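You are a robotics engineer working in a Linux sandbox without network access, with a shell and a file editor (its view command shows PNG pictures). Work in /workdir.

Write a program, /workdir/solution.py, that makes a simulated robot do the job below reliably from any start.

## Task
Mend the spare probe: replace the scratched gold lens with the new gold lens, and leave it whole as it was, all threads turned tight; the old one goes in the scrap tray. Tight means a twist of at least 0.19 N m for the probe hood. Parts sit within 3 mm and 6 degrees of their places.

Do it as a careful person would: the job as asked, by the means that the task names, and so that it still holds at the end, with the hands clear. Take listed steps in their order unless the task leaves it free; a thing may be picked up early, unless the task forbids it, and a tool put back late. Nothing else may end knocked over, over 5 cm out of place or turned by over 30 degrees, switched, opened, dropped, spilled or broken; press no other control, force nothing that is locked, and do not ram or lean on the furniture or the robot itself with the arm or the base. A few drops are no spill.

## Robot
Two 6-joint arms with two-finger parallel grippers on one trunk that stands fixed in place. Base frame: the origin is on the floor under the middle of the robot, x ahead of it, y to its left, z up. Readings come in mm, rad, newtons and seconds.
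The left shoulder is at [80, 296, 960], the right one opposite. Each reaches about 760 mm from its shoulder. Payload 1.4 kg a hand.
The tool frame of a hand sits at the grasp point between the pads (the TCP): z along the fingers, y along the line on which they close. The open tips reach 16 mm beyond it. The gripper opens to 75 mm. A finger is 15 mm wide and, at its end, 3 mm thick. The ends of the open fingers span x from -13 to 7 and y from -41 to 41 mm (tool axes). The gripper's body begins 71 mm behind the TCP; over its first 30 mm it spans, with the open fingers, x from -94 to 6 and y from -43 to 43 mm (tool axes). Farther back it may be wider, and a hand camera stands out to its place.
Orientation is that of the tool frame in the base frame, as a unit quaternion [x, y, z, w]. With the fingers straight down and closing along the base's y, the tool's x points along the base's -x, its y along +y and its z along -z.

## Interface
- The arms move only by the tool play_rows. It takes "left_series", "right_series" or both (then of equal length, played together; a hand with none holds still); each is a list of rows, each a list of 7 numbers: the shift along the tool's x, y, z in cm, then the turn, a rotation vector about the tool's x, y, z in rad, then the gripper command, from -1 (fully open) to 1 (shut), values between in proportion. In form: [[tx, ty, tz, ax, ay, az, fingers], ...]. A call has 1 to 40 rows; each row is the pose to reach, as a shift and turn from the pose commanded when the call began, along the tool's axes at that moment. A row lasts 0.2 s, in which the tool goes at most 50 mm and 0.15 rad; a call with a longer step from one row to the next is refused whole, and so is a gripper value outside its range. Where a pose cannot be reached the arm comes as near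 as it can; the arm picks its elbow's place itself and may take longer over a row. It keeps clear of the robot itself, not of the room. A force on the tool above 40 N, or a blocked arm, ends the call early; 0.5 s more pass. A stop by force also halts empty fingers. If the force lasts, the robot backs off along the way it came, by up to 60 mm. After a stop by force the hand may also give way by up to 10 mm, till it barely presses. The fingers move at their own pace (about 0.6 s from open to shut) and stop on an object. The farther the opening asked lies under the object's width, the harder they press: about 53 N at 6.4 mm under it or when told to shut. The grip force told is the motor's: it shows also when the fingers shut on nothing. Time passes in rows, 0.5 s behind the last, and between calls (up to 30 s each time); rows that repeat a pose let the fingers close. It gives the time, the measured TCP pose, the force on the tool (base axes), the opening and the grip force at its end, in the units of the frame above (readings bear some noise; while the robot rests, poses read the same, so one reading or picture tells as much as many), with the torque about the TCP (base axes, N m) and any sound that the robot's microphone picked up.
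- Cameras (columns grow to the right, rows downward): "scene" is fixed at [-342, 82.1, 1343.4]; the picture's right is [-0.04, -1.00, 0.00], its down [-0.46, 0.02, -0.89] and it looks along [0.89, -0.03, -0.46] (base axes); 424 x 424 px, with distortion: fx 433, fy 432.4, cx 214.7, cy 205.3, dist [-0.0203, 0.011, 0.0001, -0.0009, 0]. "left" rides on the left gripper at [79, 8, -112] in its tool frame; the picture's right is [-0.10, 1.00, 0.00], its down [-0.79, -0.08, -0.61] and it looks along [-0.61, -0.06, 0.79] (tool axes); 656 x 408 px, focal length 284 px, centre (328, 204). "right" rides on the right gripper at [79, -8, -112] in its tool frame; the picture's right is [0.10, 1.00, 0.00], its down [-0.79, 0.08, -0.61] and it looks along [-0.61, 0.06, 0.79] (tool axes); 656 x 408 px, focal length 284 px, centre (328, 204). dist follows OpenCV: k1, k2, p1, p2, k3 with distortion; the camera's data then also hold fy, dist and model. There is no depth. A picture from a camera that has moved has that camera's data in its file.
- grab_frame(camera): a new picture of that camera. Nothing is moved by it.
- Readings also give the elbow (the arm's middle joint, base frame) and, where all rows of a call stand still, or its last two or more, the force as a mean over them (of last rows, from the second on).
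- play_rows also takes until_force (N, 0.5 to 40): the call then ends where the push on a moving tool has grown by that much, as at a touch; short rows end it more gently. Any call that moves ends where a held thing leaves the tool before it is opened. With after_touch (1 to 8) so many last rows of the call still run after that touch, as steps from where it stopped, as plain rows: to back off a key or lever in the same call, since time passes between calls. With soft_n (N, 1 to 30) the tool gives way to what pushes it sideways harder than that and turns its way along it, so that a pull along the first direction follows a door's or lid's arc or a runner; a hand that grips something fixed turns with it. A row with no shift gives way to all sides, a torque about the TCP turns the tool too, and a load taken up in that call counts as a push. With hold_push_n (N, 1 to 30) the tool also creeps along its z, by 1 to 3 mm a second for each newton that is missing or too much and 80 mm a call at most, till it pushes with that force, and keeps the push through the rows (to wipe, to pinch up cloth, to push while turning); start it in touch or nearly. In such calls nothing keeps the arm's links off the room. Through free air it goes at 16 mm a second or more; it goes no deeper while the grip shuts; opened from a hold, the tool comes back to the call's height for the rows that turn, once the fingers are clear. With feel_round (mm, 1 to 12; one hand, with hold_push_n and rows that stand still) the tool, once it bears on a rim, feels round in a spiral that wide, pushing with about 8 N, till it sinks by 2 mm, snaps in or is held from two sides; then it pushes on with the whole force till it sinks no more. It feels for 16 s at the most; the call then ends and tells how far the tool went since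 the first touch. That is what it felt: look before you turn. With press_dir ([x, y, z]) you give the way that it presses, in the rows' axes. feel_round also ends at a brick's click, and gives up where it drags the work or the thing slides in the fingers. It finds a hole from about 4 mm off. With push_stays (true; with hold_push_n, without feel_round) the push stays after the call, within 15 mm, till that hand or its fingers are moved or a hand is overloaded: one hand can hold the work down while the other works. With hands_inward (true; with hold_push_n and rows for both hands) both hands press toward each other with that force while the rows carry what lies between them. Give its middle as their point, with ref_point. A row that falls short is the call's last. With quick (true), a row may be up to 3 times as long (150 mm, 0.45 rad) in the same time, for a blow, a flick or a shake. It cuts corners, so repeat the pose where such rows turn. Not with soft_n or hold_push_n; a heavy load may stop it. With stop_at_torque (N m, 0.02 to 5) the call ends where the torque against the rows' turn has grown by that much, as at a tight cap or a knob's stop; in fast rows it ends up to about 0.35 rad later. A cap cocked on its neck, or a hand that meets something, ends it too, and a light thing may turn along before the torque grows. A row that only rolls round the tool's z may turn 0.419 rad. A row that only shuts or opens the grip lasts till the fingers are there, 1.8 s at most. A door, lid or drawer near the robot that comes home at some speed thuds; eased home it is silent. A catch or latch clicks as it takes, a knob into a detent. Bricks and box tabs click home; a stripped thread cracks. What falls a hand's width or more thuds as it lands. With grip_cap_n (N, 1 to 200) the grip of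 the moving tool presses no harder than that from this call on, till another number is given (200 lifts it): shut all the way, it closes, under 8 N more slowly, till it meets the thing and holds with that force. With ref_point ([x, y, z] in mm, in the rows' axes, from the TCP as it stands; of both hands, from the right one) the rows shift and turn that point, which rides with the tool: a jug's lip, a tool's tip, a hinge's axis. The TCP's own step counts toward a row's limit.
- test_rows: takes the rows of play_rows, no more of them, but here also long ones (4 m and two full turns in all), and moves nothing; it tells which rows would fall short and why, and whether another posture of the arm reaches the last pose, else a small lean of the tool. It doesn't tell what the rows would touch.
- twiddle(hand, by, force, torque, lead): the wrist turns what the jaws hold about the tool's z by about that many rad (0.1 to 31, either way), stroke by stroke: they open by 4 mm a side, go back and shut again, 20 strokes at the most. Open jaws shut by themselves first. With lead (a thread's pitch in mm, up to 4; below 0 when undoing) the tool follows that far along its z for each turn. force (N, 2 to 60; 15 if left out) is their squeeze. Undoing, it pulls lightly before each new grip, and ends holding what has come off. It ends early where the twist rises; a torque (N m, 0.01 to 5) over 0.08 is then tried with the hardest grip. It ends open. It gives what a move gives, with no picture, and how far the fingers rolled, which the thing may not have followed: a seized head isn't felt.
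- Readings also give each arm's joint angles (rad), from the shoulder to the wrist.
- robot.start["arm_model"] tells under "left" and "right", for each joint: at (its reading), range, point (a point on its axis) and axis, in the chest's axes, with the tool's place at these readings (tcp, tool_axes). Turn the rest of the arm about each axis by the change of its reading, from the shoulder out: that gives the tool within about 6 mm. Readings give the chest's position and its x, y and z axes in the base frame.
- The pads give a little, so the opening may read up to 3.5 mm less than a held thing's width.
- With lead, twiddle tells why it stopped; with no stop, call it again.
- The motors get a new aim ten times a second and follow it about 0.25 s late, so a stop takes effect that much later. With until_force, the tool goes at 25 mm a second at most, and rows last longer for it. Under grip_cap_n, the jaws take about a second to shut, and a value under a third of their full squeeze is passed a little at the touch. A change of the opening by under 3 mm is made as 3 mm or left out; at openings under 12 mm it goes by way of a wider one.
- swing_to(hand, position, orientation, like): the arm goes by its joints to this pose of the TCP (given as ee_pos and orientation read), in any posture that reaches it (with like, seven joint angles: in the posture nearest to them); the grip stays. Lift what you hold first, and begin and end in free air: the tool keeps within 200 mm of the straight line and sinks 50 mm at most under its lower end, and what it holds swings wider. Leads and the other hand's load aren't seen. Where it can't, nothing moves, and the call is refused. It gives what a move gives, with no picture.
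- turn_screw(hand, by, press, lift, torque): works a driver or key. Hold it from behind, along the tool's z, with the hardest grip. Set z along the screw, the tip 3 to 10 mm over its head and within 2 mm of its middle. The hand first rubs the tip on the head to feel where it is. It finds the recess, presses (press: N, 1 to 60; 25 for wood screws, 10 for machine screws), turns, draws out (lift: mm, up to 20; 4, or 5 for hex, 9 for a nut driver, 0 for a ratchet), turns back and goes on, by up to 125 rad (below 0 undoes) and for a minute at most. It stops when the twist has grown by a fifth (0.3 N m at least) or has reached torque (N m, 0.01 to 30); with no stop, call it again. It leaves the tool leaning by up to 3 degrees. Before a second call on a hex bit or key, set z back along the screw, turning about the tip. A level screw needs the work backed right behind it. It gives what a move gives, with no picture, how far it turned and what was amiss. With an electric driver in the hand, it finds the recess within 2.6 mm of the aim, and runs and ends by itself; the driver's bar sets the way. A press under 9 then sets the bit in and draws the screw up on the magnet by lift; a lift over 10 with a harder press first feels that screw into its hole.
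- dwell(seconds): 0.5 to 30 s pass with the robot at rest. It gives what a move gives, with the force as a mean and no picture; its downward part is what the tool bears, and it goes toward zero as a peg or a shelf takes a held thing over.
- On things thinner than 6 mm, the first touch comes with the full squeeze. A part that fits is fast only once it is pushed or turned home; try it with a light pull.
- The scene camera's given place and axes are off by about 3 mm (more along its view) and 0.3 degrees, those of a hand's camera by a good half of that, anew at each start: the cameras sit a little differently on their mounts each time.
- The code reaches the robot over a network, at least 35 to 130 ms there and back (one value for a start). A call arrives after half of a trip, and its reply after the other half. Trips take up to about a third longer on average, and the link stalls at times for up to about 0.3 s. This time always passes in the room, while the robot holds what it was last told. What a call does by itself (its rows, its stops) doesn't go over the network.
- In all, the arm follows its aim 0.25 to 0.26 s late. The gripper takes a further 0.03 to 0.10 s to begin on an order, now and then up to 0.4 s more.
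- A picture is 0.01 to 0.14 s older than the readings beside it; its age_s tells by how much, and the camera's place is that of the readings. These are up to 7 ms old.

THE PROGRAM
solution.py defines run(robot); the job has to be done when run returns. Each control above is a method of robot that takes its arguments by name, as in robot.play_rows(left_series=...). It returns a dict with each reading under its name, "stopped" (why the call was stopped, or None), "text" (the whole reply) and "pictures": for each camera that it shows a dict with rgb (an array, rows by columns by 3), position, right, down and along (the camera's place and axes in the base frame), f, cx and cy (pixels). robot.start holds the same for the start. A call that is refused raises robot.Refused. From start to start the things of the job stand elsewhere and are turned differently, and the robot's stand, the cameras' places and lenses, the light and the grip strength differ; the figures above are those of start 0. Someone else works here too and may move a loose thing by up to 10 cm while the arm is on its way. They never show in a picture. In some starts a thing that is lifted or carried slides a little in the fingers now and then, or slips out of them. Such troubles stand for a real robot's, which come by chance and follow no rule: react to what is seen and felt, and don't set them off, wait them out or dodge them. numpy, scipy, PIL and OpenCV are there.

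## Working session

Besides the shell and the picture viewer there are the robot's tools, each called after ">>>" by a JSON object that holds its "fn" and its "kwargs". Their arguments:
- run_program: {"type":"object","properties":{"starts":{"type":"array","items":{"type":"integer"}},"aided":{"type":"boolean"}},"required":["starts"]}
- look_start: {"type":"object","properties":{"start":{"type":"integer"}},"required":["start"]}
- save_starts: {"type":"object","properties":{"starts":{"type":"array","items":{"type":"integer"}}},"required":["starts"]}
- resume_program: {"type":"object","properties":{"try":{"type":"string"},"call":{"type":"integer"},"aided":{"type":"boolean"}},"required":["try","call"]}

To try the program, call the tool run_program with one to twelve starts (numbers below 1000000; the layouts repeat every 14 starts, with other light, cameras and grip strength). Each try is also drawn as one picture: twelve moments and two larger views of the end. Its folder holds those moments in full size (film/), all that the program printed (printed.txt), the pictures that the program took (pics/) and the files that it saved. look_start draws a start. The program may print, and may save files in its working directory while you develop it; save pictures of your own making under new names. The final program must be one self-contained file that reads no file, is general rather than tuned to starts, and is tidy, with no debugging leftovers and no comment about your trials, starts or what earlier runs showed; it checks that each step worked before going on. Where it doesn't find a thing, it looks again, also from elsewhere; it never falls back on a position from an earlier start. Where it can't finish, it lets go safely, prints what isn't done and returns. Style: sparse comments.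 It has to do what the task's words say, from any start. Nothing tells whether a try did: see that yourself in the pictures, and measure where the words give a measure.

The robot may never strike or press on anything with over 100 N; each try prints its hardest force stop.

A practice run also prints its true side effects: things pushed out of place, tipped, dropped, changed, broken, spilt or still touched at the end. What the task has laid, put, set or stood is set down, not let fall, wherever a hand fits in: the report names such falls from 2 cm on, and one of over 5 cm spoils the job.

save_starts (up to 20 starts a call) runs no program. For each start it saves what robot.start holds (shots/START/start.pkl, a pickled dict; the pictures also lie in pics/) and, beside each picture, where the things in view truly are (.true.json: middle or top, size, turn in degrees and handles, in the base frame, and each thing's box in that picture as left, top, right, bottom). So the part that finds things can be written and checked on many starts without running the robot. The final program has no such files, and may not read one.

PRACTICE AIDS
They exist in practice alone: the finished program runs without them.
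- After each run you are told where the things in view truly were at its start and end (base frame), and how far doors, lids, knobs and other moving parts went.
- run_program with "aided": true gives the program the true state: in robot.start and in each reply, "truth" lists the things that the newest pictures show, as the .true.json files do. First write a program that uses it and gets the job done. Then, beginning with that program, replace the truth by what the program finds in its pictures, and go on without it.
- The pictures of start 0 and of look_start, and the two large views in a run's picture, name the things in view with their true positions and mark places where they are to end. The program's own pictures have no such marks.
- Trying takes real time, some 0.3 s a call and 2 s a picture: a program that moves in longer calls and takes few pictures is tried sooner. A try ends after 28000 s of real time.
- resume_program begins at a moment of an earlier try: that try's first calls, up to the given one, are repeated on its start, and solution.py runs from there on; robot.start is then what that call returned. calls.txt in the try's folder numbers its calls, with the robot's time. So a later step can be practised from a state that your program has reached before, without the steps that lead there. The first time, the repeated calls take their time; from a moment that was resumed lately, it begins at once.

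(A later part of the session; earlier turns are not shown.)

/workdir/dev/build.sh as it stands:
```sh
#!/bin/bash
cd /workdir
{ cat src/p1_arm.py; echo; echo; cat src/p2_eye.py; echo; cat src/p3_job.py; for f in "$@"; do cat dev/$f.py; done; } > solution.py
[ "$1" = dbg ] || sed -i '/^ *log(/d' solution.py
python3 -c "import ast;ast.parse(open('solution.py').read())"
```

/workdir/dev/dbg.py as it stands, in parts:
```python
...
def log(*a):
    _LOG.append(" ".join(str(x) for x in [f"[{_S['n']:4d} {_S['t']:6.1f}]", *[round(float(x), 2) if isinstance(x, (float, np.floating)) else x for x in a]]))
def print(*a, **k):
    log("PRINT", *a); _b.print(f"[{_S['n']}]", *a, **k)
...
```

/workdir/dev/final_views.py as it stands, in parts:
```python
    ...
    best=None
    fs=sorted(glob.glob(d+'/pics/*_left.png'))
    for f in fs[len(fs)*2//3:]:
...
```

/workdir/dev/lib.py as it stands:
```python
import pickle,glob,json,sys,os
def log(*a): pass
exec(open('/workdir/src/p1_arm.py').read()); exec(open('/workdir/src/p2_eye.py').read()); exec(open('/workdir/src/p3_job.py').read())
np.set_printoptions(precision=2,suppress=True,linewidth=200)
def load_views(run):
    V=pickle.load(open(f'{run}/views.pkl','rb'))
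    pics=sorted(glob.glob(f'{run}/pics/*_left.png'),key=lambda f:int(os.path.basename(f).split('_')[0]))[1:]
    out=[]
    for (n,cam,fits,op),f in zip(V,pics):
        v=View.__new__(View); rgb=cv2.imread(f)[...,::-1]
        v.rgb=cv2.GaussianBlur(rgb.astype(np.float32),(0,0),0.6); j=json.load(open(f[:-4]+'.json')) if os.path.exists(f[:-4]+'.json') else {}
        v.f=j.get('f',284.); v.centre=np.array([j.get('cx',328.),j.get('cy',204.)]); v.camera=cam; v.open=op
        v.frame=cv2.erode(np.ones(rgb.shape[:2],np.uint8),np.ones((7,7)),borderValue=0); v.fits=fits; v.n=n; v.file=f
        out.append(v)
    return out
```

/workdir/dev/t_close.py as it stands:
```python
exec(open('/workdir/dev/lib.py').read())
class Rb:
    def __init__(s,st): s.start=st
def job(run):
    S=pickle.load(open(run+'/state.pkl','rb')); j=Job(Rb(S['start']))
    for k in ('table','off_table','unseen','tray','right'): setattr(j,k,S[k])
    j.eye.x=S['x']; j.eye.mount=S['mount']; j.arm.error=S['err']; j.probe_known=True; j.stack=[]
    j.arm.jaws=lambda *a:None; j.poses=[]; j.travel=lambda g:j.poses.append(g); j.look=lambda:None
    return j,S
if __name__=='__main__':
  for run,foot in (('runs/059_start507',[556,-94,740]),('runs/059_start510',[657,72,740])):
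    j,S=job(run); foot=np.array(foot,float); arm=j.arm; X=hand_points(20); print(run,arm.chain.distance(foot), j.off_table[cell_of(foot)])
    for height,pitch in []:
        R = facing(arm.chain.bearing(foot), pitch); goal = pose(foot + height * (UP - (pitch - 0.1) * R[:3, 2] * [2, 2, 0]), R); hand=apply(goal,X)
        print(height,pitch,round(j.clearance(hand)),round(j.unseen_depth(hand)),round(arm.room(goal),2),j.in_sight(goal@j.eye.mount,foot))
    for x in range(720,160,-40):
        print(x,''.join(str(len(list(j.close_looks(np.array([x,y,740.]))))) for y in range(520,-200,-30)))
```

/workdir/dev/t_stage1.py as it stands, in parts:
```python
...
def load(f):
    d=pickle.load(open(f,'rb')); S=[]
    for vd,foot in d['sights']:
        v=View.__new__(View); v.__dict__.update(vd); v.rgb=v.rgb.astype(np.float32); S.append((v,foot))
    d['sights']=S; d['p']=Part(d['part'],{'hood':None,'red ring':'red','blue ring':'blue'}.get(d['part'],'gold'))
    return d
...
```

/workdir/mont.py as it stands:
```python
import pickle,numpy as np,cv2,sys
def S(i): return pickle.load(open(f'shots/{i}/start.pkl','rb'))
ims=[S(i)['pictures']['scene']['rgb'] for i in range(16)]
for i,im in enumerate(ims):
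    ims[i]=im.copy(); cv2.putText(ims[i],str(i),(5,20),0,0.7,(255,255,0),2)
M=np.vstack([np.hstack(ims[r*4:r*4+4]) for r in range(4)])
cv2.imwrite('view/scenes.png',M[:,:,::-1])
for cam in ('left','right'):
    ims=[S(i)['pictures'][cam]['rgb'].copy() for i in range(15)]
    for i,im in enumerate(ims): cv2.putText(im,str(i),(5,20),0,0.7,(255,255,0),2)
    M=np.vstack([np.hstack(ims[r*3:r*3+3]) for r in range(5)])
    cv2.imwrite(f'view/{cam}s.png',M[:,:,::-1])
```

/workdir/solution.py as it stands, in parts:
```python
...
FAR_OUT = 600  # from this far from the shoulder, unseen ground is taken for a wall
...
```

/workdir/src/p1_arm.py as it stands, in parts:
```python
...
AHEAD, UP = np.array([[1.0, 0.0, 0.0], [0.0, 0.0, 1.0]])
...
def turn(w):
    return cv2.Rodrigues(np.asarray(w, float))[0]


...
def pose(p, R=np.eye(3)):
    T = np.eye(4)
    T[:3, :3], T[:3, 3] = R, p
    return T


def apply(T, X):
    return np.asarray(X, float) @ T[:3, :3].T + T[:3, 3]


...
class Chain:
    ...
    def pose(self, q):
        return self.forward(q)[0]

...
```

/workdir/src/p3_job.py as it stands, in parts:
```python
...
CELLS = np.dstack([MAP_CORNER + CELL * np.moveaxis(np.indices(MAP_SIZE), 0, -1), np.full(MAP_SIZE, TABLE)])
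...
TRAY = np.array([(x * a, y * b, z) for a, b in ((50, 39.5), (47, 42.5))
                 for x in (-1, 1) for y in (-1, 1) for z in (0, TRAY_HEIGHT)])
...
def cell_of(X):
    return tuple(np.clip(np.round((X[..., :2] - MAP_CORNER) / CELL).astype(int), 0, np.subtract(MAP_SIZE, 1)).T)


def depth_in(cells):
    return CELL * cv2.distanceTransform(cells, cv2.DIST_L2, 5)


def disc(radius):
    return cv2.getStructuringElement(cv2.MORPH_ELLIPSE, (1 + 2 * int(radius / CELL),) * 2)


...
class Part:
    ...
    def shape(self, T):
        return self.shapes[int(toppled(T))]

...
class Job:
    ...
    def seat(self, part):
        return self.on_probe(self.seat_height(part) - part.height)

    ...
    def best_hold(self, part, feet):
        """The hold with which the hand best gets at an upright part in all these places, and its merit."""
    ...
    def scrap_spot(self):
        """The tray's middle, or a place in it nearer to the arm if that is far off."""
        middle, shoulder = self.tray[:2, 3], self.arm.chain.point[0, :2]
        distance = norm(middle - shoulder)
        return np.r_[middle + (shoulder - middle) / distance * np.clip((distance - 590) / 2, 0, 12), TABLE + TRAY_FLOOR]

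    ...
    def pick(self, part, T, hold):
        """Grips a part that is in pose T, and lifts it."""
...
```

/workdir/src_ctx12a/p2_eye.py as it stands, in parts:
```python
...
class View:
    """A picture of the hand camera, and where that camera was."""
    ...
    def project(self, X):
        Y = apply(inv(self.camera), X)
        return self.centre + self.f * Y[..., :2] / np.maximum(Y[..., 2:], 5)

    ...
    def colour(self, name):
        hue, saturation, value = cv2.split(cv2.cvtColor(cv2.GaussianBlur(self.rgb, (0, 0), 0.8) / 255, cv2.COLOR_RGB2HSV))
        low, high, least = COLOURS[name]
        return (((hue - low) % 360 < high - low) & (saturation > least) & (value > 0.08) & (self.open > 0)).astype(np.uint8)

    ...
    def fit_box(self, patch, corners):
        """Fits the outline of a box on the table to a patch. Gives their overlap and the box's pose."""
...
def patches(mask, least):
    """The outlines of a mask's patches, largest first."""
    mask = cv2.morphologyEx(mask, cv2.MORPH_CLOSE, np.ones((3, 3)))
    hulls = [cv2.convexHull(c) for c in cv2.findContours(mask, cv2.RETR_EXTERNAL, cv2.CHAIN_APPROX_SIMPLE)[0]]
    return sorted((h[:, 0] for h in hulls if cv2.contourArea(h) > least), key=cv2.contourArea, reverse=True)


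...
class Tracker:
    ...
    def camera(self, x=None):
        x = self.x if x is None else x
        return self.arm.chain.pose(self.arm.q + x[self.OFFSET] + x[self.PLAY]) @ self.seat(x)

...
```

View /workdir/view/m.png

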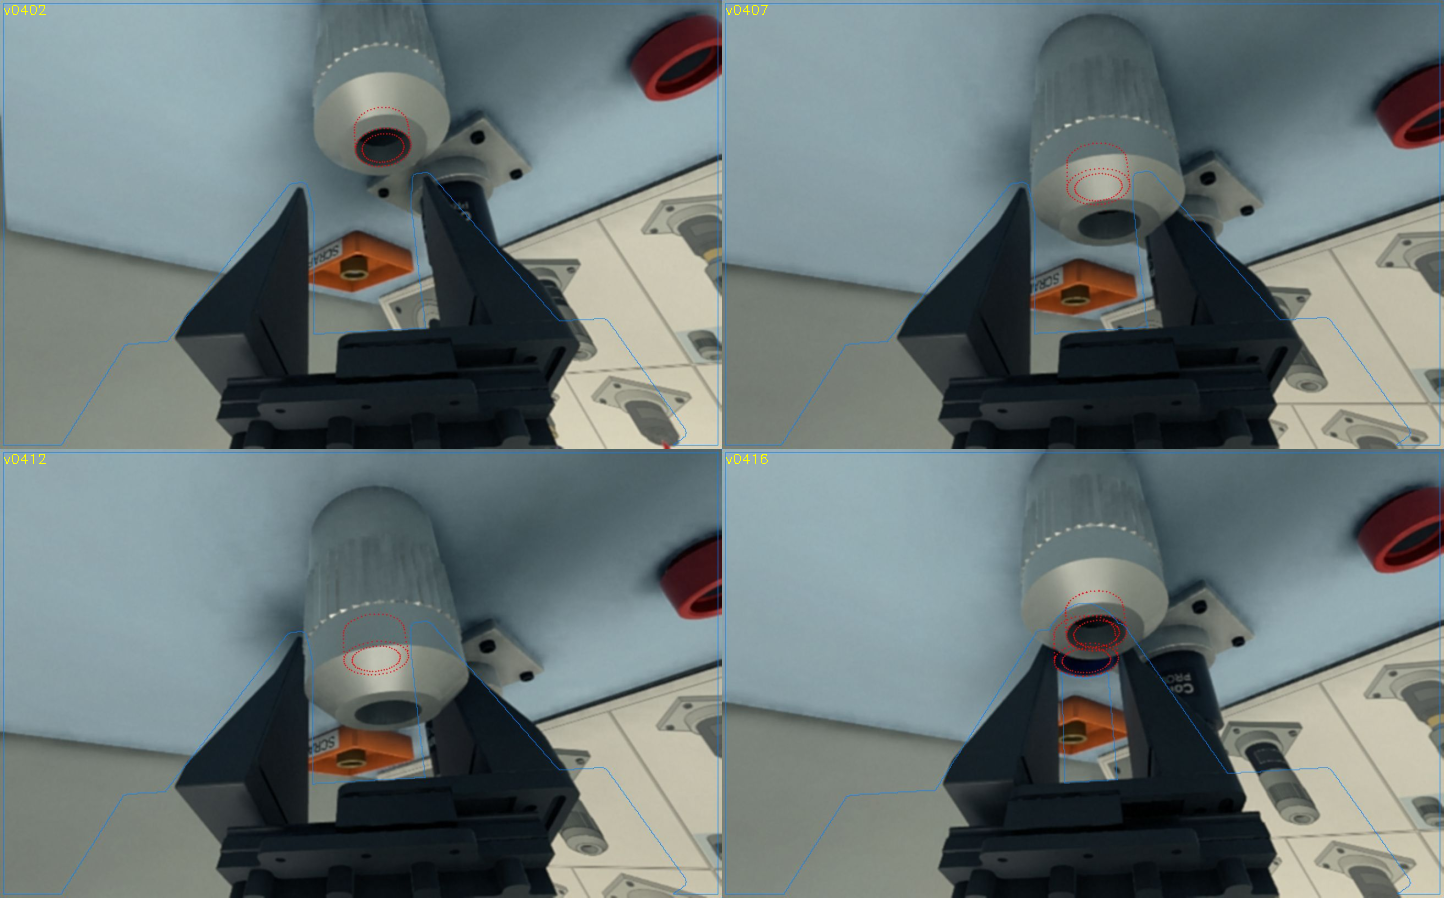

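```bash
cd /workdir && cat > dev/t_tray.py <<'E'
exec(open('/workdir/dev/t_close.py').read().split("if __name__")[0])
import re
def from_run(run):
    j,S=job('runs/059_start510'); m=cv2.imread(f'runs/{run}/map.png')[::-1,::-1][2::4,2::4]
    grey=(m[...,0]==m[...,1])&(m[...,1]==m[...,2])
    j.table=(((m[...,0]>=120)&grey)|~grey).astype(np.uint8)
    L=open(f'runs/{run}/log.txt').read()
    p=re.findall(r'probe \[([^\]]*)\] off \[([^\]]*)\]',L)[8]; j.eye.x=j.eye.x.copy(); j.eye.x[:2]=[float(v) for v in p[0].split()]; j.eye.x[2]=-0.785
    j.arm.error=np.array([float(v) for v in p[1].split()])/1000
    gaps, outside = (1 - cv2.morphologyEx(j.table, cv2.MORPH_CLOSE, disc(r)) for r in (16, 80))
    outside = cv2.dilate(outside, disc(36)) & gaps
    unseen = outside & (norm(CELLS[..., :2], axis=2) > norm(j.eye.x[:2]))
    j.off_table, j.unseen = (depth_in(cells) - depth_in(1 - cells) for cells in (outside, unseen))
    t=re.findall(r'\] tray 1.0 \(array\(\[([^\]]*)\]\), (-?\d+)',L)[0]
    j.tray=pose([*map(float,t[0].split(',')),740],turn(UP*np.radians(float(t[1]))))
    return j
if __name__=='__main__':
  for run in sys.argv[1:]:
    j=from_run(run); T0=j.tray.copy(); print(run,T0[:2,3],j.eye.x[:2],j.arm.error*1000); j.stack=[j.old]
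    for dx in range(100,-101,-20):
        s=''
        for dy in range(100,-101,-20):
            j.tray=pose([dx,dy,0])@T0
            C=apply(j.tray,TRAY)
            if np.hypot(dx,dy)>101 or j.off_table[cell_of(C)].max()>-5 or norm(j.tray[:2,3]-j.eye.x[:2])<90: s+='     .'; continue
            m,h=j.best_hold(j.old,[j.seat(j.old),j.scrap_spot()]); s+=f'{m:6.0f}'
        print(f'{T0[0,3]+dx:4.0f}',s)
E
python3 dev/t_tray.py 063_start561 063_start573 063_start564
```

```text
063_start561 [669.8  91.9] [522.1 165.7] [ -0.2  -7.8   8.7 -38.8  46.6  49.2]
 770      .     .     .     .     .   -62     .     .     .     .     .
 750      .     .     .     .   -62   -62   -62     .     .     .     .
 730      .     .     .    -5    -4    -4   -62   -62     .     .     .
 710      .     .     .    -4    -3    -4    -4    -4   -10     .     .
 690      .     .    -4    -4    -3    -2    -2    -1    -3    -4     .
 670      .    -2    -3    -2    -2    -2    -1    -2    -2    -3    -3
 650      .    -2    -1    -2    -1    -2    -2    -2    -2    -2     .
 630      .     1     3     1     1    -1    -1    -1    -1    -2     .
 610      .     .     .    -1     3     6     3    -0    -1    -1     .
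 590      .     .     .     .     .     6     6     5     4     .     .
 570      .     .     .     .     .     .     .     .     .     .     .
063_start573 [635.6 -25.7] [508.7  85.6] [-2.  -6.3 11.1  5.  -7.9 43.9]
 736      .     .     .     .     .     .     .     .     .     .     .
 716      .     .   -62   -62     .     .     .     .     .     .     .
 696      .     .   -12   -10   -62     .     .     .     .     .     .
 676      .     .     0    -3    -7    -6     .     .     .     .     .
 656      .     .    -3     2     2    -1     .     .     .     .     .
 636      .     .    -3     4     4     .     2     .     .     .     .
 616      .     .    -4     5     4     3     3     2     .     .     .
 596      .     .    -5     0     4     3     2     2     1     .     .
 576      .     .     .     2     4     4     2     1     1    -1     .
 556      .     .     .     .     6     7     4     1     0     .     .
 536      .     .     .     .     .     8     .     .     .     .     .
063_start564 [629.5 116.7] [481.8 189.8] [ -2.4  -9.9  12.3 -34.4 -26.9   8.1]
 730      .     .     .     .     .    -4     .     .     .     .     .
 710      .     .     .    -3    -3    -3    -3     .     .     .     .
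 690      .     .    -2    -2    -3    -2    -2    -3     .     .     .
 670      .    -2    -2    -2    -2    -2    -2    -3    -1     .     .
 650      .     3     1    -1    -1    -1    -1    -2    -1    -0     .
 630      4     7     5     6     5     2    -0    -1    -1    -1     0
 610      .     6     7     6     6     6     6     4    -0    -0     .
 590      .     8     6     7     6     6     6     6     5     5     .
 570      .     .     .     6     8     7     7     6     6     6     .
 550      .     .     .     .     .     8     7     7     6     .     .
 530      .     .     .     .     .     .     .     .     .     .     .
```

```bash
cd /workdir && dev/build.sh && cp solution.py dev/final_v5.py && grep -c "log(" solution.py; grep -n "log(" solution.py; python3 -m pyflakes solution.py 2>&1 | head; wc -l solution.py
```

```text
1
491:        light = np.log(cv2.GaussianBlur(self.rgb, (0, 0), 1.5) + 4)
python3.13: No module named pyflakes
1598 solution.py
```

>>> {"fn": "run_program", "kwargs": {"starts": [600,601,602,603,604,605,606,607,608,609,610,611]}}

```text
start 600: the program ran to its end; ended at 1231 s after 696 calls; force stops 0; side effects: none; picture: runs/064_start600/film.png
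truly, at the start (base frame, mm): gold lens middle [471.0, 49.0, 750.0], turned -157.0 degrees; red stop ring middle [407.0, 124.0, 849.0], turned -45.0 degrees; probe hood middle [407.0, 124.0, 837.0], turned -45.0 degrees; scrap tray top [316.0, 54.0, 743.0], turned 8.0 degrees; scrap tray middle [316.0, 54.0, 752.0], turned 8.0 degrees; leaflet middle [620.0, 294.0, 873.0], turned -52.0 degrees
truly, at the end (base frame, mm): red stop ring middle [406.0, 124.0, 849.0], turned -44.0 degrees; probe hood middle [407.0, 124.0, 837.0], turned 138.0 degrees; scratched gold lens middle [317.0, 51.0, 754.0], turned -107.0 degrees; scrap tray top [316.0, 54.0, 743.0], turned 8.0 degrees; leaflet middle [620.0, 294.0, 873.0], turned -52.0 degrees; scrap tray middle [316.0, 54.0, 752.0], turned 8.0 degrees; brown mailer right outer wall middle [12.0, 426.0, 741.0], turned to -0.0 degrees (shut 90.0, open 0.0)
truly, parts that move: brown mailer right outer wall turns from 90 (shut) to 0 (open) degrees: -0 at the start, -0 to -0 on the way, -0 at the end; brown mailer right lid wing turns from 90 (shut) to 0 (open) degrees: 0 at the start, 0 to 0 on the way, 0 at the end; brown mailer right front ear turns from 90 (shut) to 0 (open) degrees: -0 at the start, -0 to -0 on the way, -0 at the end
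Mishap: the blue ring is not where it was.

start 601: the program ran to its end; ended at 1549 s after 883 calls; force stops 0; side effects: none; picture: runs/064_start601/film.png
truly, at the start (base frame, mm): gold lens middle [468.0, 166.0, 750.0], turned -168.0 degrees; probe hood middle [513.0, 89.0, 837.0], turned -45.0 degrees; scrap tray top [634.0, -20.0, 743.0], turned -91.0 degrees; sphere case middle [201.0, 244.0, 752.0], turned -47.0 degrees; optical flat case middle [272.0, 315.0, 749.0], turned -47.0 degrees; leaflet middle [611.0, 332.0, 873.0], turned -57.0 degrees; brown mailer right lid wing middle [221.0, 521.0, 741.0], turned to 0.0 degrees (shut 90.0, open 0.0)
truly, at the end (base frame, mm): red stop ring middle [513.0, 89.0, 849.0], turned -44.0 degrees; probe hood middle [513.0, 89.0, 837.0], turned 140.0 degrees; scratched gold lens middle [635.0, -23.0, 754.0], turned -8.0 degrees; scrap tray top [634.0, -20.0, 743.0], turned -91.0 degrees; optical flat case middle [272.0, 315.0, 749.0], turned -47.0 degrees; leaflet middle [611.0, 332.0, 873.0], turned -57.0 degrees
truly, parts that move: brown mailer right lid wing turns from 90 (shut) to 0 (open) degrees: 0 at the start, 0 to 0 on the way, 0 at the end; brown mailer right inner wall turns from 90 (shut) to 0 (open) degrees: 0 at the start, 0 to 0 on the way, 0 at the end; brown mailer right wall top turns from 90 (shut) to 0 (open) degrees: 0 at the start, 0 to 0 on the way, 0 at the end; brown mailer right outer wall turns from 90 (shut) to 0 (open) degrees: -0 at the start, -0 to -0 on the way, -0 at the end; brown mailer right back ear turns from 90 (shut) to 0 (open) degrees: 0 at the start, 0 to 0 on the way, 0 at the end; brown mailer back wall turns from 90 (shut) to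 0 (open) degrees: -0 at the start, -0 to -0 on the way, -0 at the end
Mishap: the tray is not where it was.
Mishap: it slipped out of the fingers.

start 602: the program ran to its end; ended at 1144 s after 663 calls; force stops 0; side effects: none; picture: runs/064_start602/film.png
truly, at the start (base frame, mm): gold lens middle [500.0, -53.0, 750.0], turned 78.0 degrees; red stop ring middle [442.0, 159.0, 849.0], turned -45.0 degrees; probe hood middle [442.0, 159.0, 837.0], turned -45.0 degrees; scrap tray top [450.0, 34.0, 743.0], turned -38.0 degrees; leaflet middle [553.0, 325.0, 873.0], turned -47.0 degrees; optical flat case middle [202.0, 385.0, 749.0], turned -47.0 degrees; scrap tray middle [450.0, 34.0, 752.0], turned -38.0 degrees
truly, at the end (base frame, mm): red stop ring middle [442.0, 158.0, 849.0], turned -45.0 degrees; probe hood middle [442.0, 159.0, 837.0], turned 135.0 degrees; scratched gold lens middle [450.0, 36.0, 754.0], turned 20.0 degrees; scrap tray top [450.0, 34.0, 743.0], turned -38.0 degrees; leaflet middle [553.0, 325.0, 873.0], turned -47.0 degrees; optical flat case middle [202.0, 385.0, 749.0], turned -47.0 degrees; scrap tray middle [450.0, 34.0, 752.0], turned -38.0 degrees

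start 603: the program ran to its end; ended at 1159 s after 670 calls; force stops 0; side effects: none; picture: runs/064_start603/film.png
truly, at the start (base frame, mm): gold lens middle [518.0, -39.0, 750.0], turned 105.0 degrees; red stop ring middle [513.0, 159.0, 849.0], turned -45.0 degrees; probe hood middle [513.0, 159.0, 837.0], turned -45.0 degrees; scrap tray top [654.0, 88.0, 743.0], turned -45.0 degrees; sphere case middle [202.0, 315.0, 752.0], turned -47.0 degrees; optical flat case middle [272.0, 385.0, 749.0], turned -47.0 degrees; brown mailer right inner wall middle [164.0, 416.0, 741.0], turned to 0.0 degrees (shut 90.0, open 0.0); scrap tray middle [654.0, 88.0, 752.0], turned -45.0 degrees; leaflet middle [710.0, 318.0, 873.0], turned -35.0 degrees
truly, at the end (base frame, mm): red stop ring middle [512.0, 159.0, 849.0], turned -14.0 degrees; probe hood middle [513.0, 159.0, 837.0], turned 133.0 degrees; scratched gold lens middle [647.0, 89.0, 754.0], turned -78.0 degrees; scrap tray top [654.0, 88.0, 743.0], turned -45.0 degrees; optical flat case middle [272.0, 385.0, 749.0], turned -47.0 degrees; sphere case middle [202.0, 315.0, 752.0], turned -47.0 degrees; brown mailer right inner wall middle [164.0, 416.0, 741.0], turned to 0.0 degrees (shut 90.0, open 0.0); leaflet middle [710.0, 318.0, 873.0], turned -35.0 degrees; brown mailer right lid wing middle [221.0, 592.0, 741.0], turned to 0.0 degrees (shut 90.0, open 0.0); scrap tray middle [654.0, 88.0, 752.0], turned -45.0 degrees
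truly, parts that move: brown mailer right inner wall turns from 90 (shut) to 0 (open) degrees: 0 at the start, 0 to 0 on the way, 0 at the end; brown mailer right lid wing turns from 90 (shut) to 0 (open) degrees: 0 at the start, 0 to 0 on the way, 0 at the end

start 604: the program ran to its end; ended at 1247 s after 697 calls; force stops 0; side effects: none; picture: runs/064_start604/film.png
truly, at the start (base frame, mm): gold lens middle [598.0, 104.0, 750.0], turned -25.0 degrees; red stop ring middle [513.0, 230.0, 849.0], turned -45.0 degrees; probe hood middle [513.0, 230.0, 837.0], turned -45.0 degrees; scrap tray top [458.0, 127.0, 743.0], turned 12.0 degrees; optical flat case middle [272.0, 456.0, 749.0], turned -47.0 degrees; brown mailer right inner wall middle [164.0, 487.0, 741.0], turned to 0.0 degrees (shut 90.0, open 0.0); scrap tray middle [458.0, 127.0, 752.0], turned 12.0 degrees; brown mailer right wall top middle [141.0, 509.0, 741.0], turned to 0.0 degrees (shut 90.0, open 0.0); leaflet middle [629.0, 441.0, 873.0], turned -45.0 degrees; brown mailer right outer wall middle [118.0, 532.0, 741.0], turned to -0.0 degrees (shut 90.0, open 0.0); brown mailer right front ear middle [54.0, 481.0, 741.0], turned to -0.0 degrees (shut 90.0, open 0.0); brown mailer right back ear middle [170.0, 596.0, 741.0], turned to 0.0 degrees (shut 90.0, open 0.0)
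truly, at the end (base frame, mm): red stop ring middle [512.0, 230.0, 849.0], turned -46.0 degrees; probe hood middle [513.0, 230.0, 837.0], turned 132.0 degrees; scratched gold lens middle [461.0, 125.0, 754.0], turned -121.0 degrees; scrap tray top [458.0, 127.0, 743.0], turned 12.0 degrees; scrap tray middle [458.0, 127.0, 752.0], turned 12.0 degrees; optical flat case middle [272.0, 456.0, 749.0], turned -47.0 degrees; leaflet middle [629.0, 441.0, 873.0], turned -45.0 degrees; brown mailer right inner wall middle [164.0, 487.0, 741.0], turned to 0.0 degrees (shut 90.0, open 0.0); brown mailer right wall top middle [141.0, 509.0, 741.0], turned to 0.0 degrees (shut 90.0, open 0.0); brown mailer right outer wall middle [118.0, 532.0, 741.0], turned to -0.0 degrees (shut 90.0, open 0.0)
truly, parts that move: brown mailer right inner wall turns from 90 (shut) to 0 (open) degrees: 0 at the start, 0 to 0 on the way, 0 at the end; brown mailer right wall top turns from 90 (shut) to 0 (open) degrees: 0 at the start, 0 to 0 on the way, 0 at the end; brown mailer right outer wall turns from 90 (shut) to 0 (open) degrees: -0 at the start, -0 to -0 on the way, -0 at the end; brown mailer right front ear turns from 90 (shut) to 0 (open) degrees: -0 at the start, -0 to -0 on the way, -0 at the end; brown mailer right back ear turns from 90 (shut) to 0 (open) degrees: 0 at the start, 0 to 0 on the way, 0 at the end
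Mishap: the hood is not where it was.

start 605: the program ran to its end; ended at 1135 s after 634 calls; force stops 0; side effects: none; picture: runs/064_start605/film.png
truly, at the start (base frame, mm): gold lens middle [543.0, -96.0, 750.0], turned 157.0 degrees; red stop ring middle [442.0, 159.0, 849.0], turned -45.0 degrees; probe hood middle [442.0, 159.0, 837.0], turned -45.0 degrees; scrap tray top [482.0, 16.0, 743.0], turned 92.0 degrees; leaflet middle [528.0, 306.0, 873.0], turned -47.0 degrees; optical flat case middle [202.0, 385.0, 749.0], turned -47.0 degrees; scrap tray middle [482.0, 16.0, 752.0], turned 92.0 degrees
truly, at the end (base frame, mm): red stop ring middle [442.0, 159.0, 849.0], turned -46.0 degrees; probe hood middle [442.0, 159.0, 837.0], turned 129.0 degrees; scratched gold lens middle [486.0, 13.0, 754.0], turned -30.0 degrees; scrap tray top [482.0, 16.0, 743.0], turned 92.0 degrees; leaflet middle [528.0, 306.0, 873.0], turned -47.0 degrees; optical flat case middle [202.0, 385.0, 749.0], turned -47.0 degrees; scrap tray middle [482.0, 16.0, 752.0], turned 92.0 degrees

start 606: the program ran to its end; ended at 1080 s after 625 calls; force stops 0; side effects: none; picture: runs/064_start606/film.png
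truly, at the start (base frame, mm): gold lens middle [531.0, 37.0, 750.0], turned 145.0 degrees; red stop ring middle [477.0, 194.0, 849.0], turned -45.0 degrees; probe hood middle [477.0, 194.0, 837.0], turned -45.0 degrees; scrap tray top [619.0, 124.0, 743.0], turned -45.0 degrees; leaflet middle [631.0, 454.0, 873.0], turned -45.0 degrees; brown mailer right outer wall middle [83.0, 497.0, 741.0], turned to -0.0 degrees (shut 90.0, open 0.0); scrap tray middle [619.0, 124.0, 752.0], turned -45.0 degrees; brown mailer right front ear middle [19.0, 445.0, 741.0], turned to -0.0 degrees (shut 90.0, open 0.0)
truly, at the end (base frame, mm): red stop ring middle [478.0, 194.0, 849.0], turned -45.0 degrees; probe hood middle [477.0, 194.0, 837.0], turned 128.0 degrees; scratched gold lens middle [620.0, 124.0, 754.0], turned -94.0 degrees; scrap tray top [619.0, 124.0, 743.0], turned -45.0 degrees; leaflet middle [631.0, 454.0, 873.0], turned -45.0 degrees; scrap tray middle [619.0, 124.0, 752.0], turned -45.0 degrees; brown mailer right outer wall middle [83.0, 497.0, 741.0], turned to -0.0 degrees (shut 90.0, open 0.0); brown mailer right back ear middle [135.0, 561.0, 741.0], turned to 0.0 degrees (shut 90.0, open 0.0)
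truly, parts that move: brown mailer right outer wall turns from 90 (shut) to 0 (open) degrees: -0 at the start, -0 to -0 on the way, -0 at the end; brown mailer right front ear turns from 90 (shut) to 0 (open) degrees: -0 at the start, -0 to -0 on the way, -0 at the end; brown mailer right back ear turns from 90 (shut) to 0 (open) degrees: 0 at the start, 0 to 0 on the way, 0 at the end; brown mailer right lid wing turns from 90 (shut) to 0 (open) degrees: 0 at the start, 0 to 0 on the way, 0 at the end; brown mailer right inner wall turns from 90 (shut) to 0 (open) degrees: 0 at the start, 0 to 0 on the way, 0 at the end

start 607: the program ran to its end; ended at 1335 s after 762 calls; force stops 0; side effects: none; picture: runs/064_start607/film.png
truly, at the start (base frame, mm): gold lens middle [413.0, -30.0, 750.0], turned 18.0 degrees; red stop ring middle [477.0, 124.0, 849.0], turned -45.0 degrees; probe hood middle [477.0, 124.0, 837.0], turned -45.0 degrees; scrap tray top [571.0, 61.0, 743.0], turned -84.0 degrees; sphere case middle [166.0, 279.0, 752.0], turned -47.0 degrees; optical flat case middle [237.0, 350.0, 749.0], turned -47.0 degrees; brown mailer right inner wall middle [128.0, 381.0, 741.0], turned to 0.0 degrees (shut 90.0, open 0.0); scrap tray middle [571.0, 61.0, 752.0], turned -84.0 degrees; leaflet middle [671.0, 282.0, 873.0], turned -58.0 degrees; brown mailer right back ear middle [135.0, 490.0, 741.0], turned to 0.0 degrees (shut 90.0, open 0.0)
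truly, at the end (base frame, mm): red stop ring middle [478.0, 124.0, 849.0], turned -75.0 degrees; probe hood middle [477.0, 124.0, 837.0], turned 130.0 degrees; scratched gold lens middle [567.0, 57.0, 754.0], turned -87.0 degrees; scrap tray top [570.0, 60.0, 743.0], turned -85.0 degrees; optical flat case middle [237.0, 350.0, 749.0], turned -47.0 degrees; sphere case middle [166.0, 279.0, 752.0], turned -47.0 degrees; brown mailer right inner wall middle [128.0, 381.0, 741.0], turned to 0.0 degrees (shut 90.0, open 0.0); leaflet middle [671.0, 282.0, 873.0], turned -58.0 degrees; brown mailer right back ear middle [135.0, 490.0, 741.0], turned to 0.0 degrees (shut 90.0, open 0.0); brown mailer right lid wing middle [186.0, 556.0, 741.0], turned to 0.0 degrees (shut 90.0, open 0.0); scrap tray middle [570.0, 60.0, 752.0], turned -85.0 degrees
truly, parts that move: brown mailer right inner wall turns from 90 (shut) to 0 (open) degrees: 0 at the start, 0 to 0 on the way, 0 at the end; brown mailer right back ear turns from 90 (shut) to 0 (open) degrees: 0 at the start, 0 to 0 on the way, 0 at the end; brown mailer right lid wing turns from 90 (shut) to 0 (open) degrees: 0 at the start, 0 to 0 on the way, 0 at the end; brown mailer right wall top turns from 90 (shut) to 0 (open) degrees: 0 at the start, 0 to 0 on the way, 0 at the end
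Mishap: the hood is not where it was.

start 608: the program ran to its end; ended at 1135 s after 641 calls; force stops 0; side effects: none; picture: runs/064_start608/film.png
truly, at the start (base frame, mm): gold lens middle [563.0, 77.0, 750.0], turned -58.0 degrees; red stop ring middle [513.0, 159.0, 849.0], turned -45.0 degrees; probe hood middle [513.0, 159.0, 837.0], turned -45.0 degrees; scrap tray top [514.0, -56.0, 743.0], turned -112.0 degrees; scrap tray middle [514.0, -56.0, 752.0], turned -112.0 degrees; optical flat case middle [272.0, 385.0, 749.0], turned -47.0 degrees; leaflet middle [620.0, 306.0, 873.0], turned -47.0 degrees
truly, at the end (base frame, mm): red stop ring middle [513.0, 160.0, 849.0], turned -45.0 degrees; probe hood middle [513.0, 159.0, 837.0], turned 127.0 degrees; scratched gold lens middle [516.0, -57.0, 754.0], turned -66.0 degrees; scrap tray top [514.0, -56.0, 743.0], turned -112.0 degrees; scrap tray middle [514.0, -56.0, 752.0], turned -112.0 degrees; leaflet middle [620.0, 306.0, 873.0], turned -47.0 degrees

start 609: the program ran to its end; ended at 1084 s after 623 calls; force stops 0; side effects: none; picture: runs/064_start609/film.png
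truly, at the start (base frame, mm): gold lens middle [576.0, 11.0, 750.0], turned -172.0 degrees; red stop ring middle [442.0, 159.0, 849.0], turned -45.0 degrees; probe hood middle [442.0, 159.0, 837.0], turned -45.0 degrees; scrap tray top [509.0, 81.0, 743.0], turned 147.0 degrees; leaflet middle [601.0, 392.0, 873.0], turned -46.0 degrees; scrap tray middle [509.0, 81.0, 752.0], turned 147.0 degrees
truly, at the end (base frame, mm): red stop ring middle [442.0, 159.0, 849.0], turned -45.0 degrees; probe hood middle [442.0, 159.0, 837.0], turned 136.0 degrees; scratched gold lens middle [515.0, 81.0, 754.0], turned -63.0 degrees; scrap tray top [509.0, 81.0, 743.0], turned 147.0 degrees; leaflet middle [601.0, 392.0, 873.0], turned -46.0 degrees; scrap tray middle [509.0, 81.0, 752.0], turned 147.0 degrees
truly, parts that move: brown mailer right front ear turns from 90 (shut) to 0 (open) degrees: -0 at the start, -0 to -0 on the way, -0 at the end

start 610: the program ran to its end; ended at 1121 s after 623 calls; force stops 0; side effects: none; picture: runs/064_start610/film.png
truly, at the start (base frame, mm): gold lens middle [498.0, 64.0, 750.0], turned -98.0 degrees; red stop ring middle [407.0, 124.0, 849.0], turned -45.0 degrees; probe hood middle [407.0, 124.0, 837.0], turned -45.0 degrees; scrap tray top [384.0, -74.0, 743.0], turned -79.0 degrees; scrap tray middle [384.0, -74.0, 752.0], turned -79.0 degrees; leaflet middle [571.0, 369.0, 873.0], turned -47.0 degrees
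truly, at the end (base frame, mm): red stop ring middle [406.0, 124.0, 849.0], turned -44.0 degrees; probe hood middle [407.0, 124.0, 837.0], turned 138.0 degrees; scratched gold lens middle [387.0, -76.0, 754.0], turned -7.0 degrees; scrap tray top [384.0, -74.0, 743.0], turned -79.0 degrees; scrap tray middle [384.0, -74.0, 752.0], turned -79.0 degrees; leaflet middle [571.0, 369.0, 873.0], turned -47.0 degrees; brown mailer right back ear middle [64.0, 490.0, 741.0], turned to 0.0 degrees (shut 90.0, open 0.0); brown mailer right lid wing middle [115.0, 556.0, 741.0], turned to 0.0 degrees (shut 90.0, open 0.0)
truly, parts that move: brown mailer right back ear turns from 90 (shut) to 0 (open) degrees: 0 at the start, 0 to 0 on the way, 0 at the end; brown mailer right lid wing turns from 90 (shut) to 0 (open) degrees: 0 at the start, 0 to 0 on the way, 0 at the end; brown mailer right outer wall turns from 90 (shut) to 0 (open) degrees: -0 at the start, -0 to -0 on the way, -0 at the end

start 611: the program ran to its end; ended at 1463 s after 813 calls; force stops 0; side effects: none; picture: runs/064_start611/film.png
truly, at the start (base frame, mm): gold lens middle [434.0, 3.0, 750.0], turned -13.0 degrees; probe hood middle [442.0, 159.0, 837.0], turned -45.0 degrees; scrap tray top [547.0, 127.0, 743.0], turned 57.0 degrees; leaflet middle [605.0, 387.0, 873.0], turned -50.0 degrees; scrap tray middle [547.0, 127.0, 752.0], turned 57.0 degrees; brown mailer right back ear middle [99.0, 525.0, 741.0], turned to 0.0 degrees (shut 90.0, open 0.0); brown mailer right outer wall middle [48.0, 461.0, 741.0], turned to -0.0 degrees (shut 90.0, open 0.0); brown mailer right lid wing middle [151.0, 592.0, 741.0], turned to 0.0 degrees (shut 90.0, open 0.0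); brown mailer right front ear middle [-16.0, 410.0, 741.0], turned to -0.0 degrees (shut 90.0, open 0.0)
truly, at the end (base frame, mm): red stop ring middle [441.0, 159.0, 849.0], turned -46.0 degrees; probe hood middle [442.0, 159.0, 837.0], turned 142.0 degrees; scratched gold lens middle [553.0, 127.0, 754.0], turned -59.0 degrees; scrap tray top [547.0, 127.0, 743.0], turned 57.0 degrees; leaflet middle [605.0, 387.0, 873.0], turned -50.0 degrees; scrap tray middle [547.0, 127.0, 752.0], turned 57.0 degrees; brown mailer right back ear middle [99.0, 525.0, 741.0], turned to 0.0 degrees (shut 90.0, open 0.0); brown mailer right outer wall middle [48.0, 461.0, 741.0], turned to -0.0 degrees (shut 90.0, open 0.0); brown mailer right lid wing middle [151.0, 592.0, 741.0], turned to 0.0 degrees (shut 90.0, open 0.0)
truly, parts that move: brown mailer right back ear turns from 90 (shut) to 0 (open) degrees: 0 at the start, 0 to 0 on the way, 0 at the end; brown mailer right outer wall turns from 90 (shut) to 0 (open) degrees: -0 at the start, -0 to -0 on the way, -0 at the end; brown mailer right lid wing turns from 90 (shut) to 0 (open) degrees: 0 at the start, 0 to 0 on the way, 0 at the end; brown mailer right front ear turns from 90 (shut) to 0 (open) degrees: -0 at the start, -0 to -0 on the way, -0 at the end; brown mailer right inner wall turns from 90 (shut) to 0 (open) degrees: 0 at the start, 0 to 0 on the way, 0 at the end
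Mishap: it slipped out of the fingers.
Mishap: the blue ring is not as it was put.
```

```bash
cd /workdir && cat dev/final_views.py | head -20; python3 dev/final_views.py 064; ls view | tail -5; ls runs/064_start601/pics/*_left.png | sed 's/.*\///; s/_left.png//' | tr '\n' ' '
```

```text
"""final_views.py RUNPREFIX: the stack just before the hood goes back on, for each try (crop round the probe)."""
import sys,glob,json,cv2,numpy as np,re
tiles=[]
for d in sorted(glob.glob(f'/workdir/runs/{sys.argv[1]}_start*'),key=lambda s:int(s.split('start')[-1])):
    best=None
    fs=sorted(glob.glob(d+'/pics/*_left.png'))
    for f in fs[len(fs)*2//3:]:
        im=cv2.imread(f); h,s,v=cv2.split(cv2.cvtColor(cv2.GaussianBlur(im,(0,0),.8).astype(np.float32)/255,cv2.COLOR_BGR2HSV))
        red=(((h-315)%360<55)&(s>.3)&(v>.08)); blue=(h>208)&(h<240)&(s>.52)&(v>.08); gold=(h>33)&(h<80)&(s>.25)&(v>.08)
        k=np.ones((25,25),np.uint8); near=cv2.dilate(blue.astype(np.uint8),k)>0
        sc=min((red&near).sum(),(gold&near).sum())
        if best is None or sc>=best[0]: 
            ys,xs=np.nonzero(red&near); best=(sc,f,im,(int(xs.mean()),int(ys.mean())) if len(xs) else (328,150))
    _,f,im,(x,y)=best
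    im=cv2.copyMakeBorder(im,80,80,80,80,0); t=cv2.resize(np.clip(im[y:y+160,x:x+160]*1.6,0,255).astype(np.uint8),(300,300),interpolation=cv2.INTER_CUBIC)
    cv2.putText(t,d.split('start')[-1]+' '+f[-12:-9],(4,18),0,.6,(0,255,255),2); tiles.append(t)
while len(tiles)%4: tiles.append(tiles[0]*0)
cv2.imwrite('/workdir/view/m.png',np.vstack([np.hstack(tiles[i:i+4]) for i in range(0,len(tiles),4)]))
m.png
maps.png
rights.png
scenes.png
scenes14.png
000 005 007 010 012 016 020 025 032 035 130 135 141 165 170 179 184 187 192 203 215 219 233 239 244 253 266 270 283 289 295 300 315 320 325 337 338 342 344 346 348 350 352 354 356 359 361 363 365 368 370 373 376 379 383 389 402 405 407 409 412 414 416 418 420 422 424 426 429 432 434 436 439 444 447 453 457 461 487 491 496 503 509 514 529 539 552 555 559 566 579 582 596 606 615 637 642 647 651 655 660 674 679 689 711 715 718 722 727 732 740 741 760 770 779 796 806 808 942 
```

View /workdir/view/m.png

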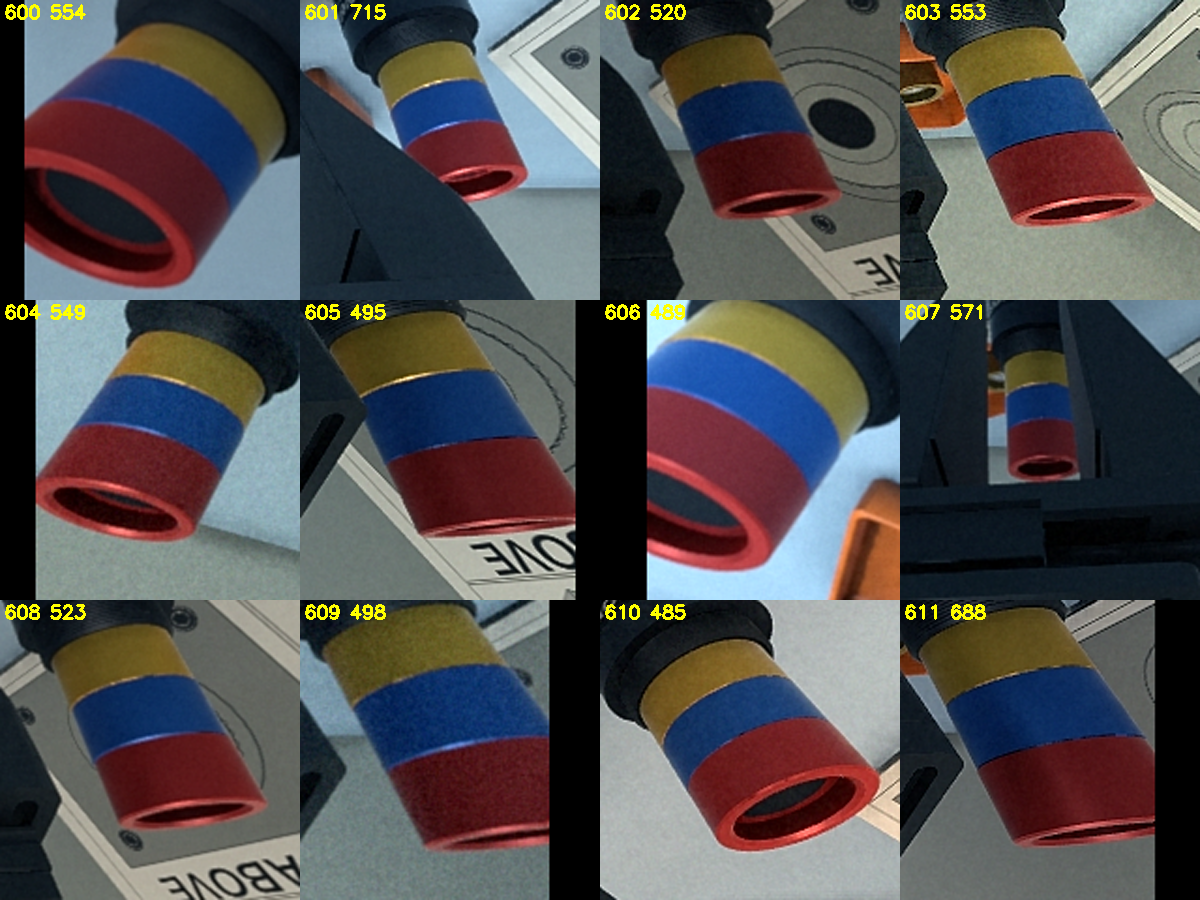

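```bash
cd /workdir && cp view/m.png view/final64.png; python3 dev/mont.py runs/064_start601/pics/{005,007,010,012,300,315,320,325,337}_left.png -c 3 -s 0.75 -g 1; cp view/m.png view/m2.png
```

```text
(no output)
```

View /workdir/view/m2.png

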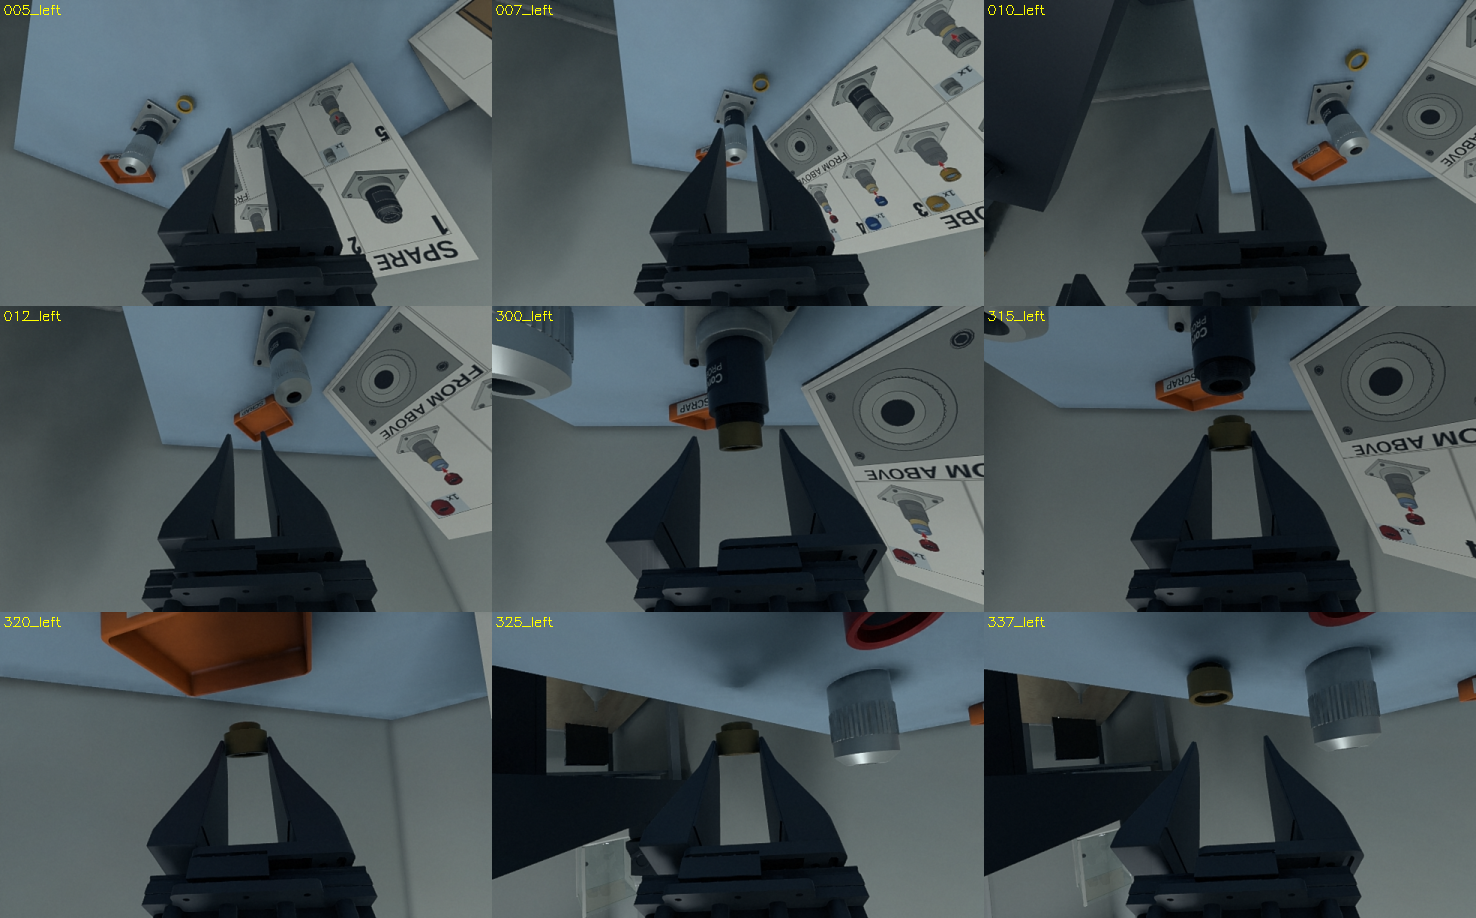

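```bash
cd /workdir && cat > /tmp/tt.py <<'E'
exec(open('/workdir/dev/lib.py').read())
def raw(f):
    j=json.load(open(f[:-4]+'.json')); v=View.__new__(View); rgb=cv2.imread(f)[...,::-1]
    v.rgb=cv2.GaussianBlur(rgb.astype(np.float32),(0,0),0.6); v.f=j['f']; v.centre=np.array([j['cx'],j['cy']])
    v.camera=pose(j['position'],Rotation.from_matrix(np.c_[j['right'],j['down'],j['along']]).as_matrix())
    v.frame=cv2.erode(np.ones(rgb.shape[:2],np.uint8),np.ones((7,7)),borderValue=0); v.open=v.frame.copy(); return v
for n in (10,12,320,487,491,496,503,509):
    v=raw(f'runs/064_start601/pics/{n:03d}_left.png')
    for p in patches(v.colour('orange'),200)[:1]:
        o,T=v.fit_box(p,TRAY); print(n,round(o,2),v.pick(v.open,v.project(apply(T,TRAY))).mean(),T[:2,3],v.camera[:3,3],v.camera[:3,2])
E
python3 /tmp/tt.py; for r in 063_start561 063_start573 063_start564; do grep -A4 ">> set_down.* 743\." runs/$r/log.txt | grep "tray\|set_down" | cut -c1-100; grep -m4 "\] tray" runs/$r/log.txt; done
```

```text
10 0.9 1.0 [651.6  -52.96] [ 216.8  149.8 1095.9] [ 0.44 -0.59 -0.68]
12 0.91 1.0 [649.23 -35.33] [ 338.6  141.9 1067.7] [ 0.68 -0.51 -0.53]
320 0.93 0.625 [645.37 -29.65] [514.7  23.2 840.2] [ 0.94 -0.33 -0.04]
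487 0.85 0.9375 [651.43 -30.03] [488.9 -19.7 833.7] [ 1.   -0.08 -0.06]
491 0.58 1.0 [669.37 -50.58] [380.9 231.7 888.9] [ 0.64 -0.52 -0.57]
496 0.3 1.0 [701.05 -23.65] [383.5 234.2 862.8] [ 0.64 -0.51 -0.57]
509 0.35 1.0 [696.57 -36.92] [386.2 231.1 878.5] [ 0.64 -0.51 -0.58]
[ 252  470.7] >> set_down [658.4  95.7 743. ]
[ 255  476.1] tray 0.75 (array([671.6,  93.6]), 136)
[  17   31.1] tray 0.75 (array([654.2, 101.2]), 142)
[  17   31.1] tray 0.0 False
[  17   31.1] tray 0.75 (array([658.4, 100.1]), 135)
[  17   31.1] tray 0.88 (array([663.6,  98.4]), -38)
[ 269  506.3] >> set_down [616.8 -15.1 743. ]
[ 272  512.0] tray 1.0 (array([635.6, -25.7]), 89)
[  19   33.0] tray 0.0 False
[  19   33.0] tray 0.0 False
[  19   33.0] tray 0.81 (array([627.2, -21. ]), 94)
[  19   33.0] tray 0.62 (array([635. , -22.1]), 90)
[ 256  482.4] >> set_down [622.2 112.7 743. ]
[ 259  488.2] tray 0.81 (array([630.2, 119.7]), -46)
[  19   33.0] tray 0.25 (array([629.5, 131.7]), 42)
[  19   33.0] tray 0.0 False
[  19   33.0] tray 0.81 (array([625. , 112.8]), -42)
[  19   33.0] tray 1.0 (array([629.5, 116.7]), 135)
```

```bash
cd /workdir
cmp solution.py dev/final_v5.py
```

```text
(no output)
```

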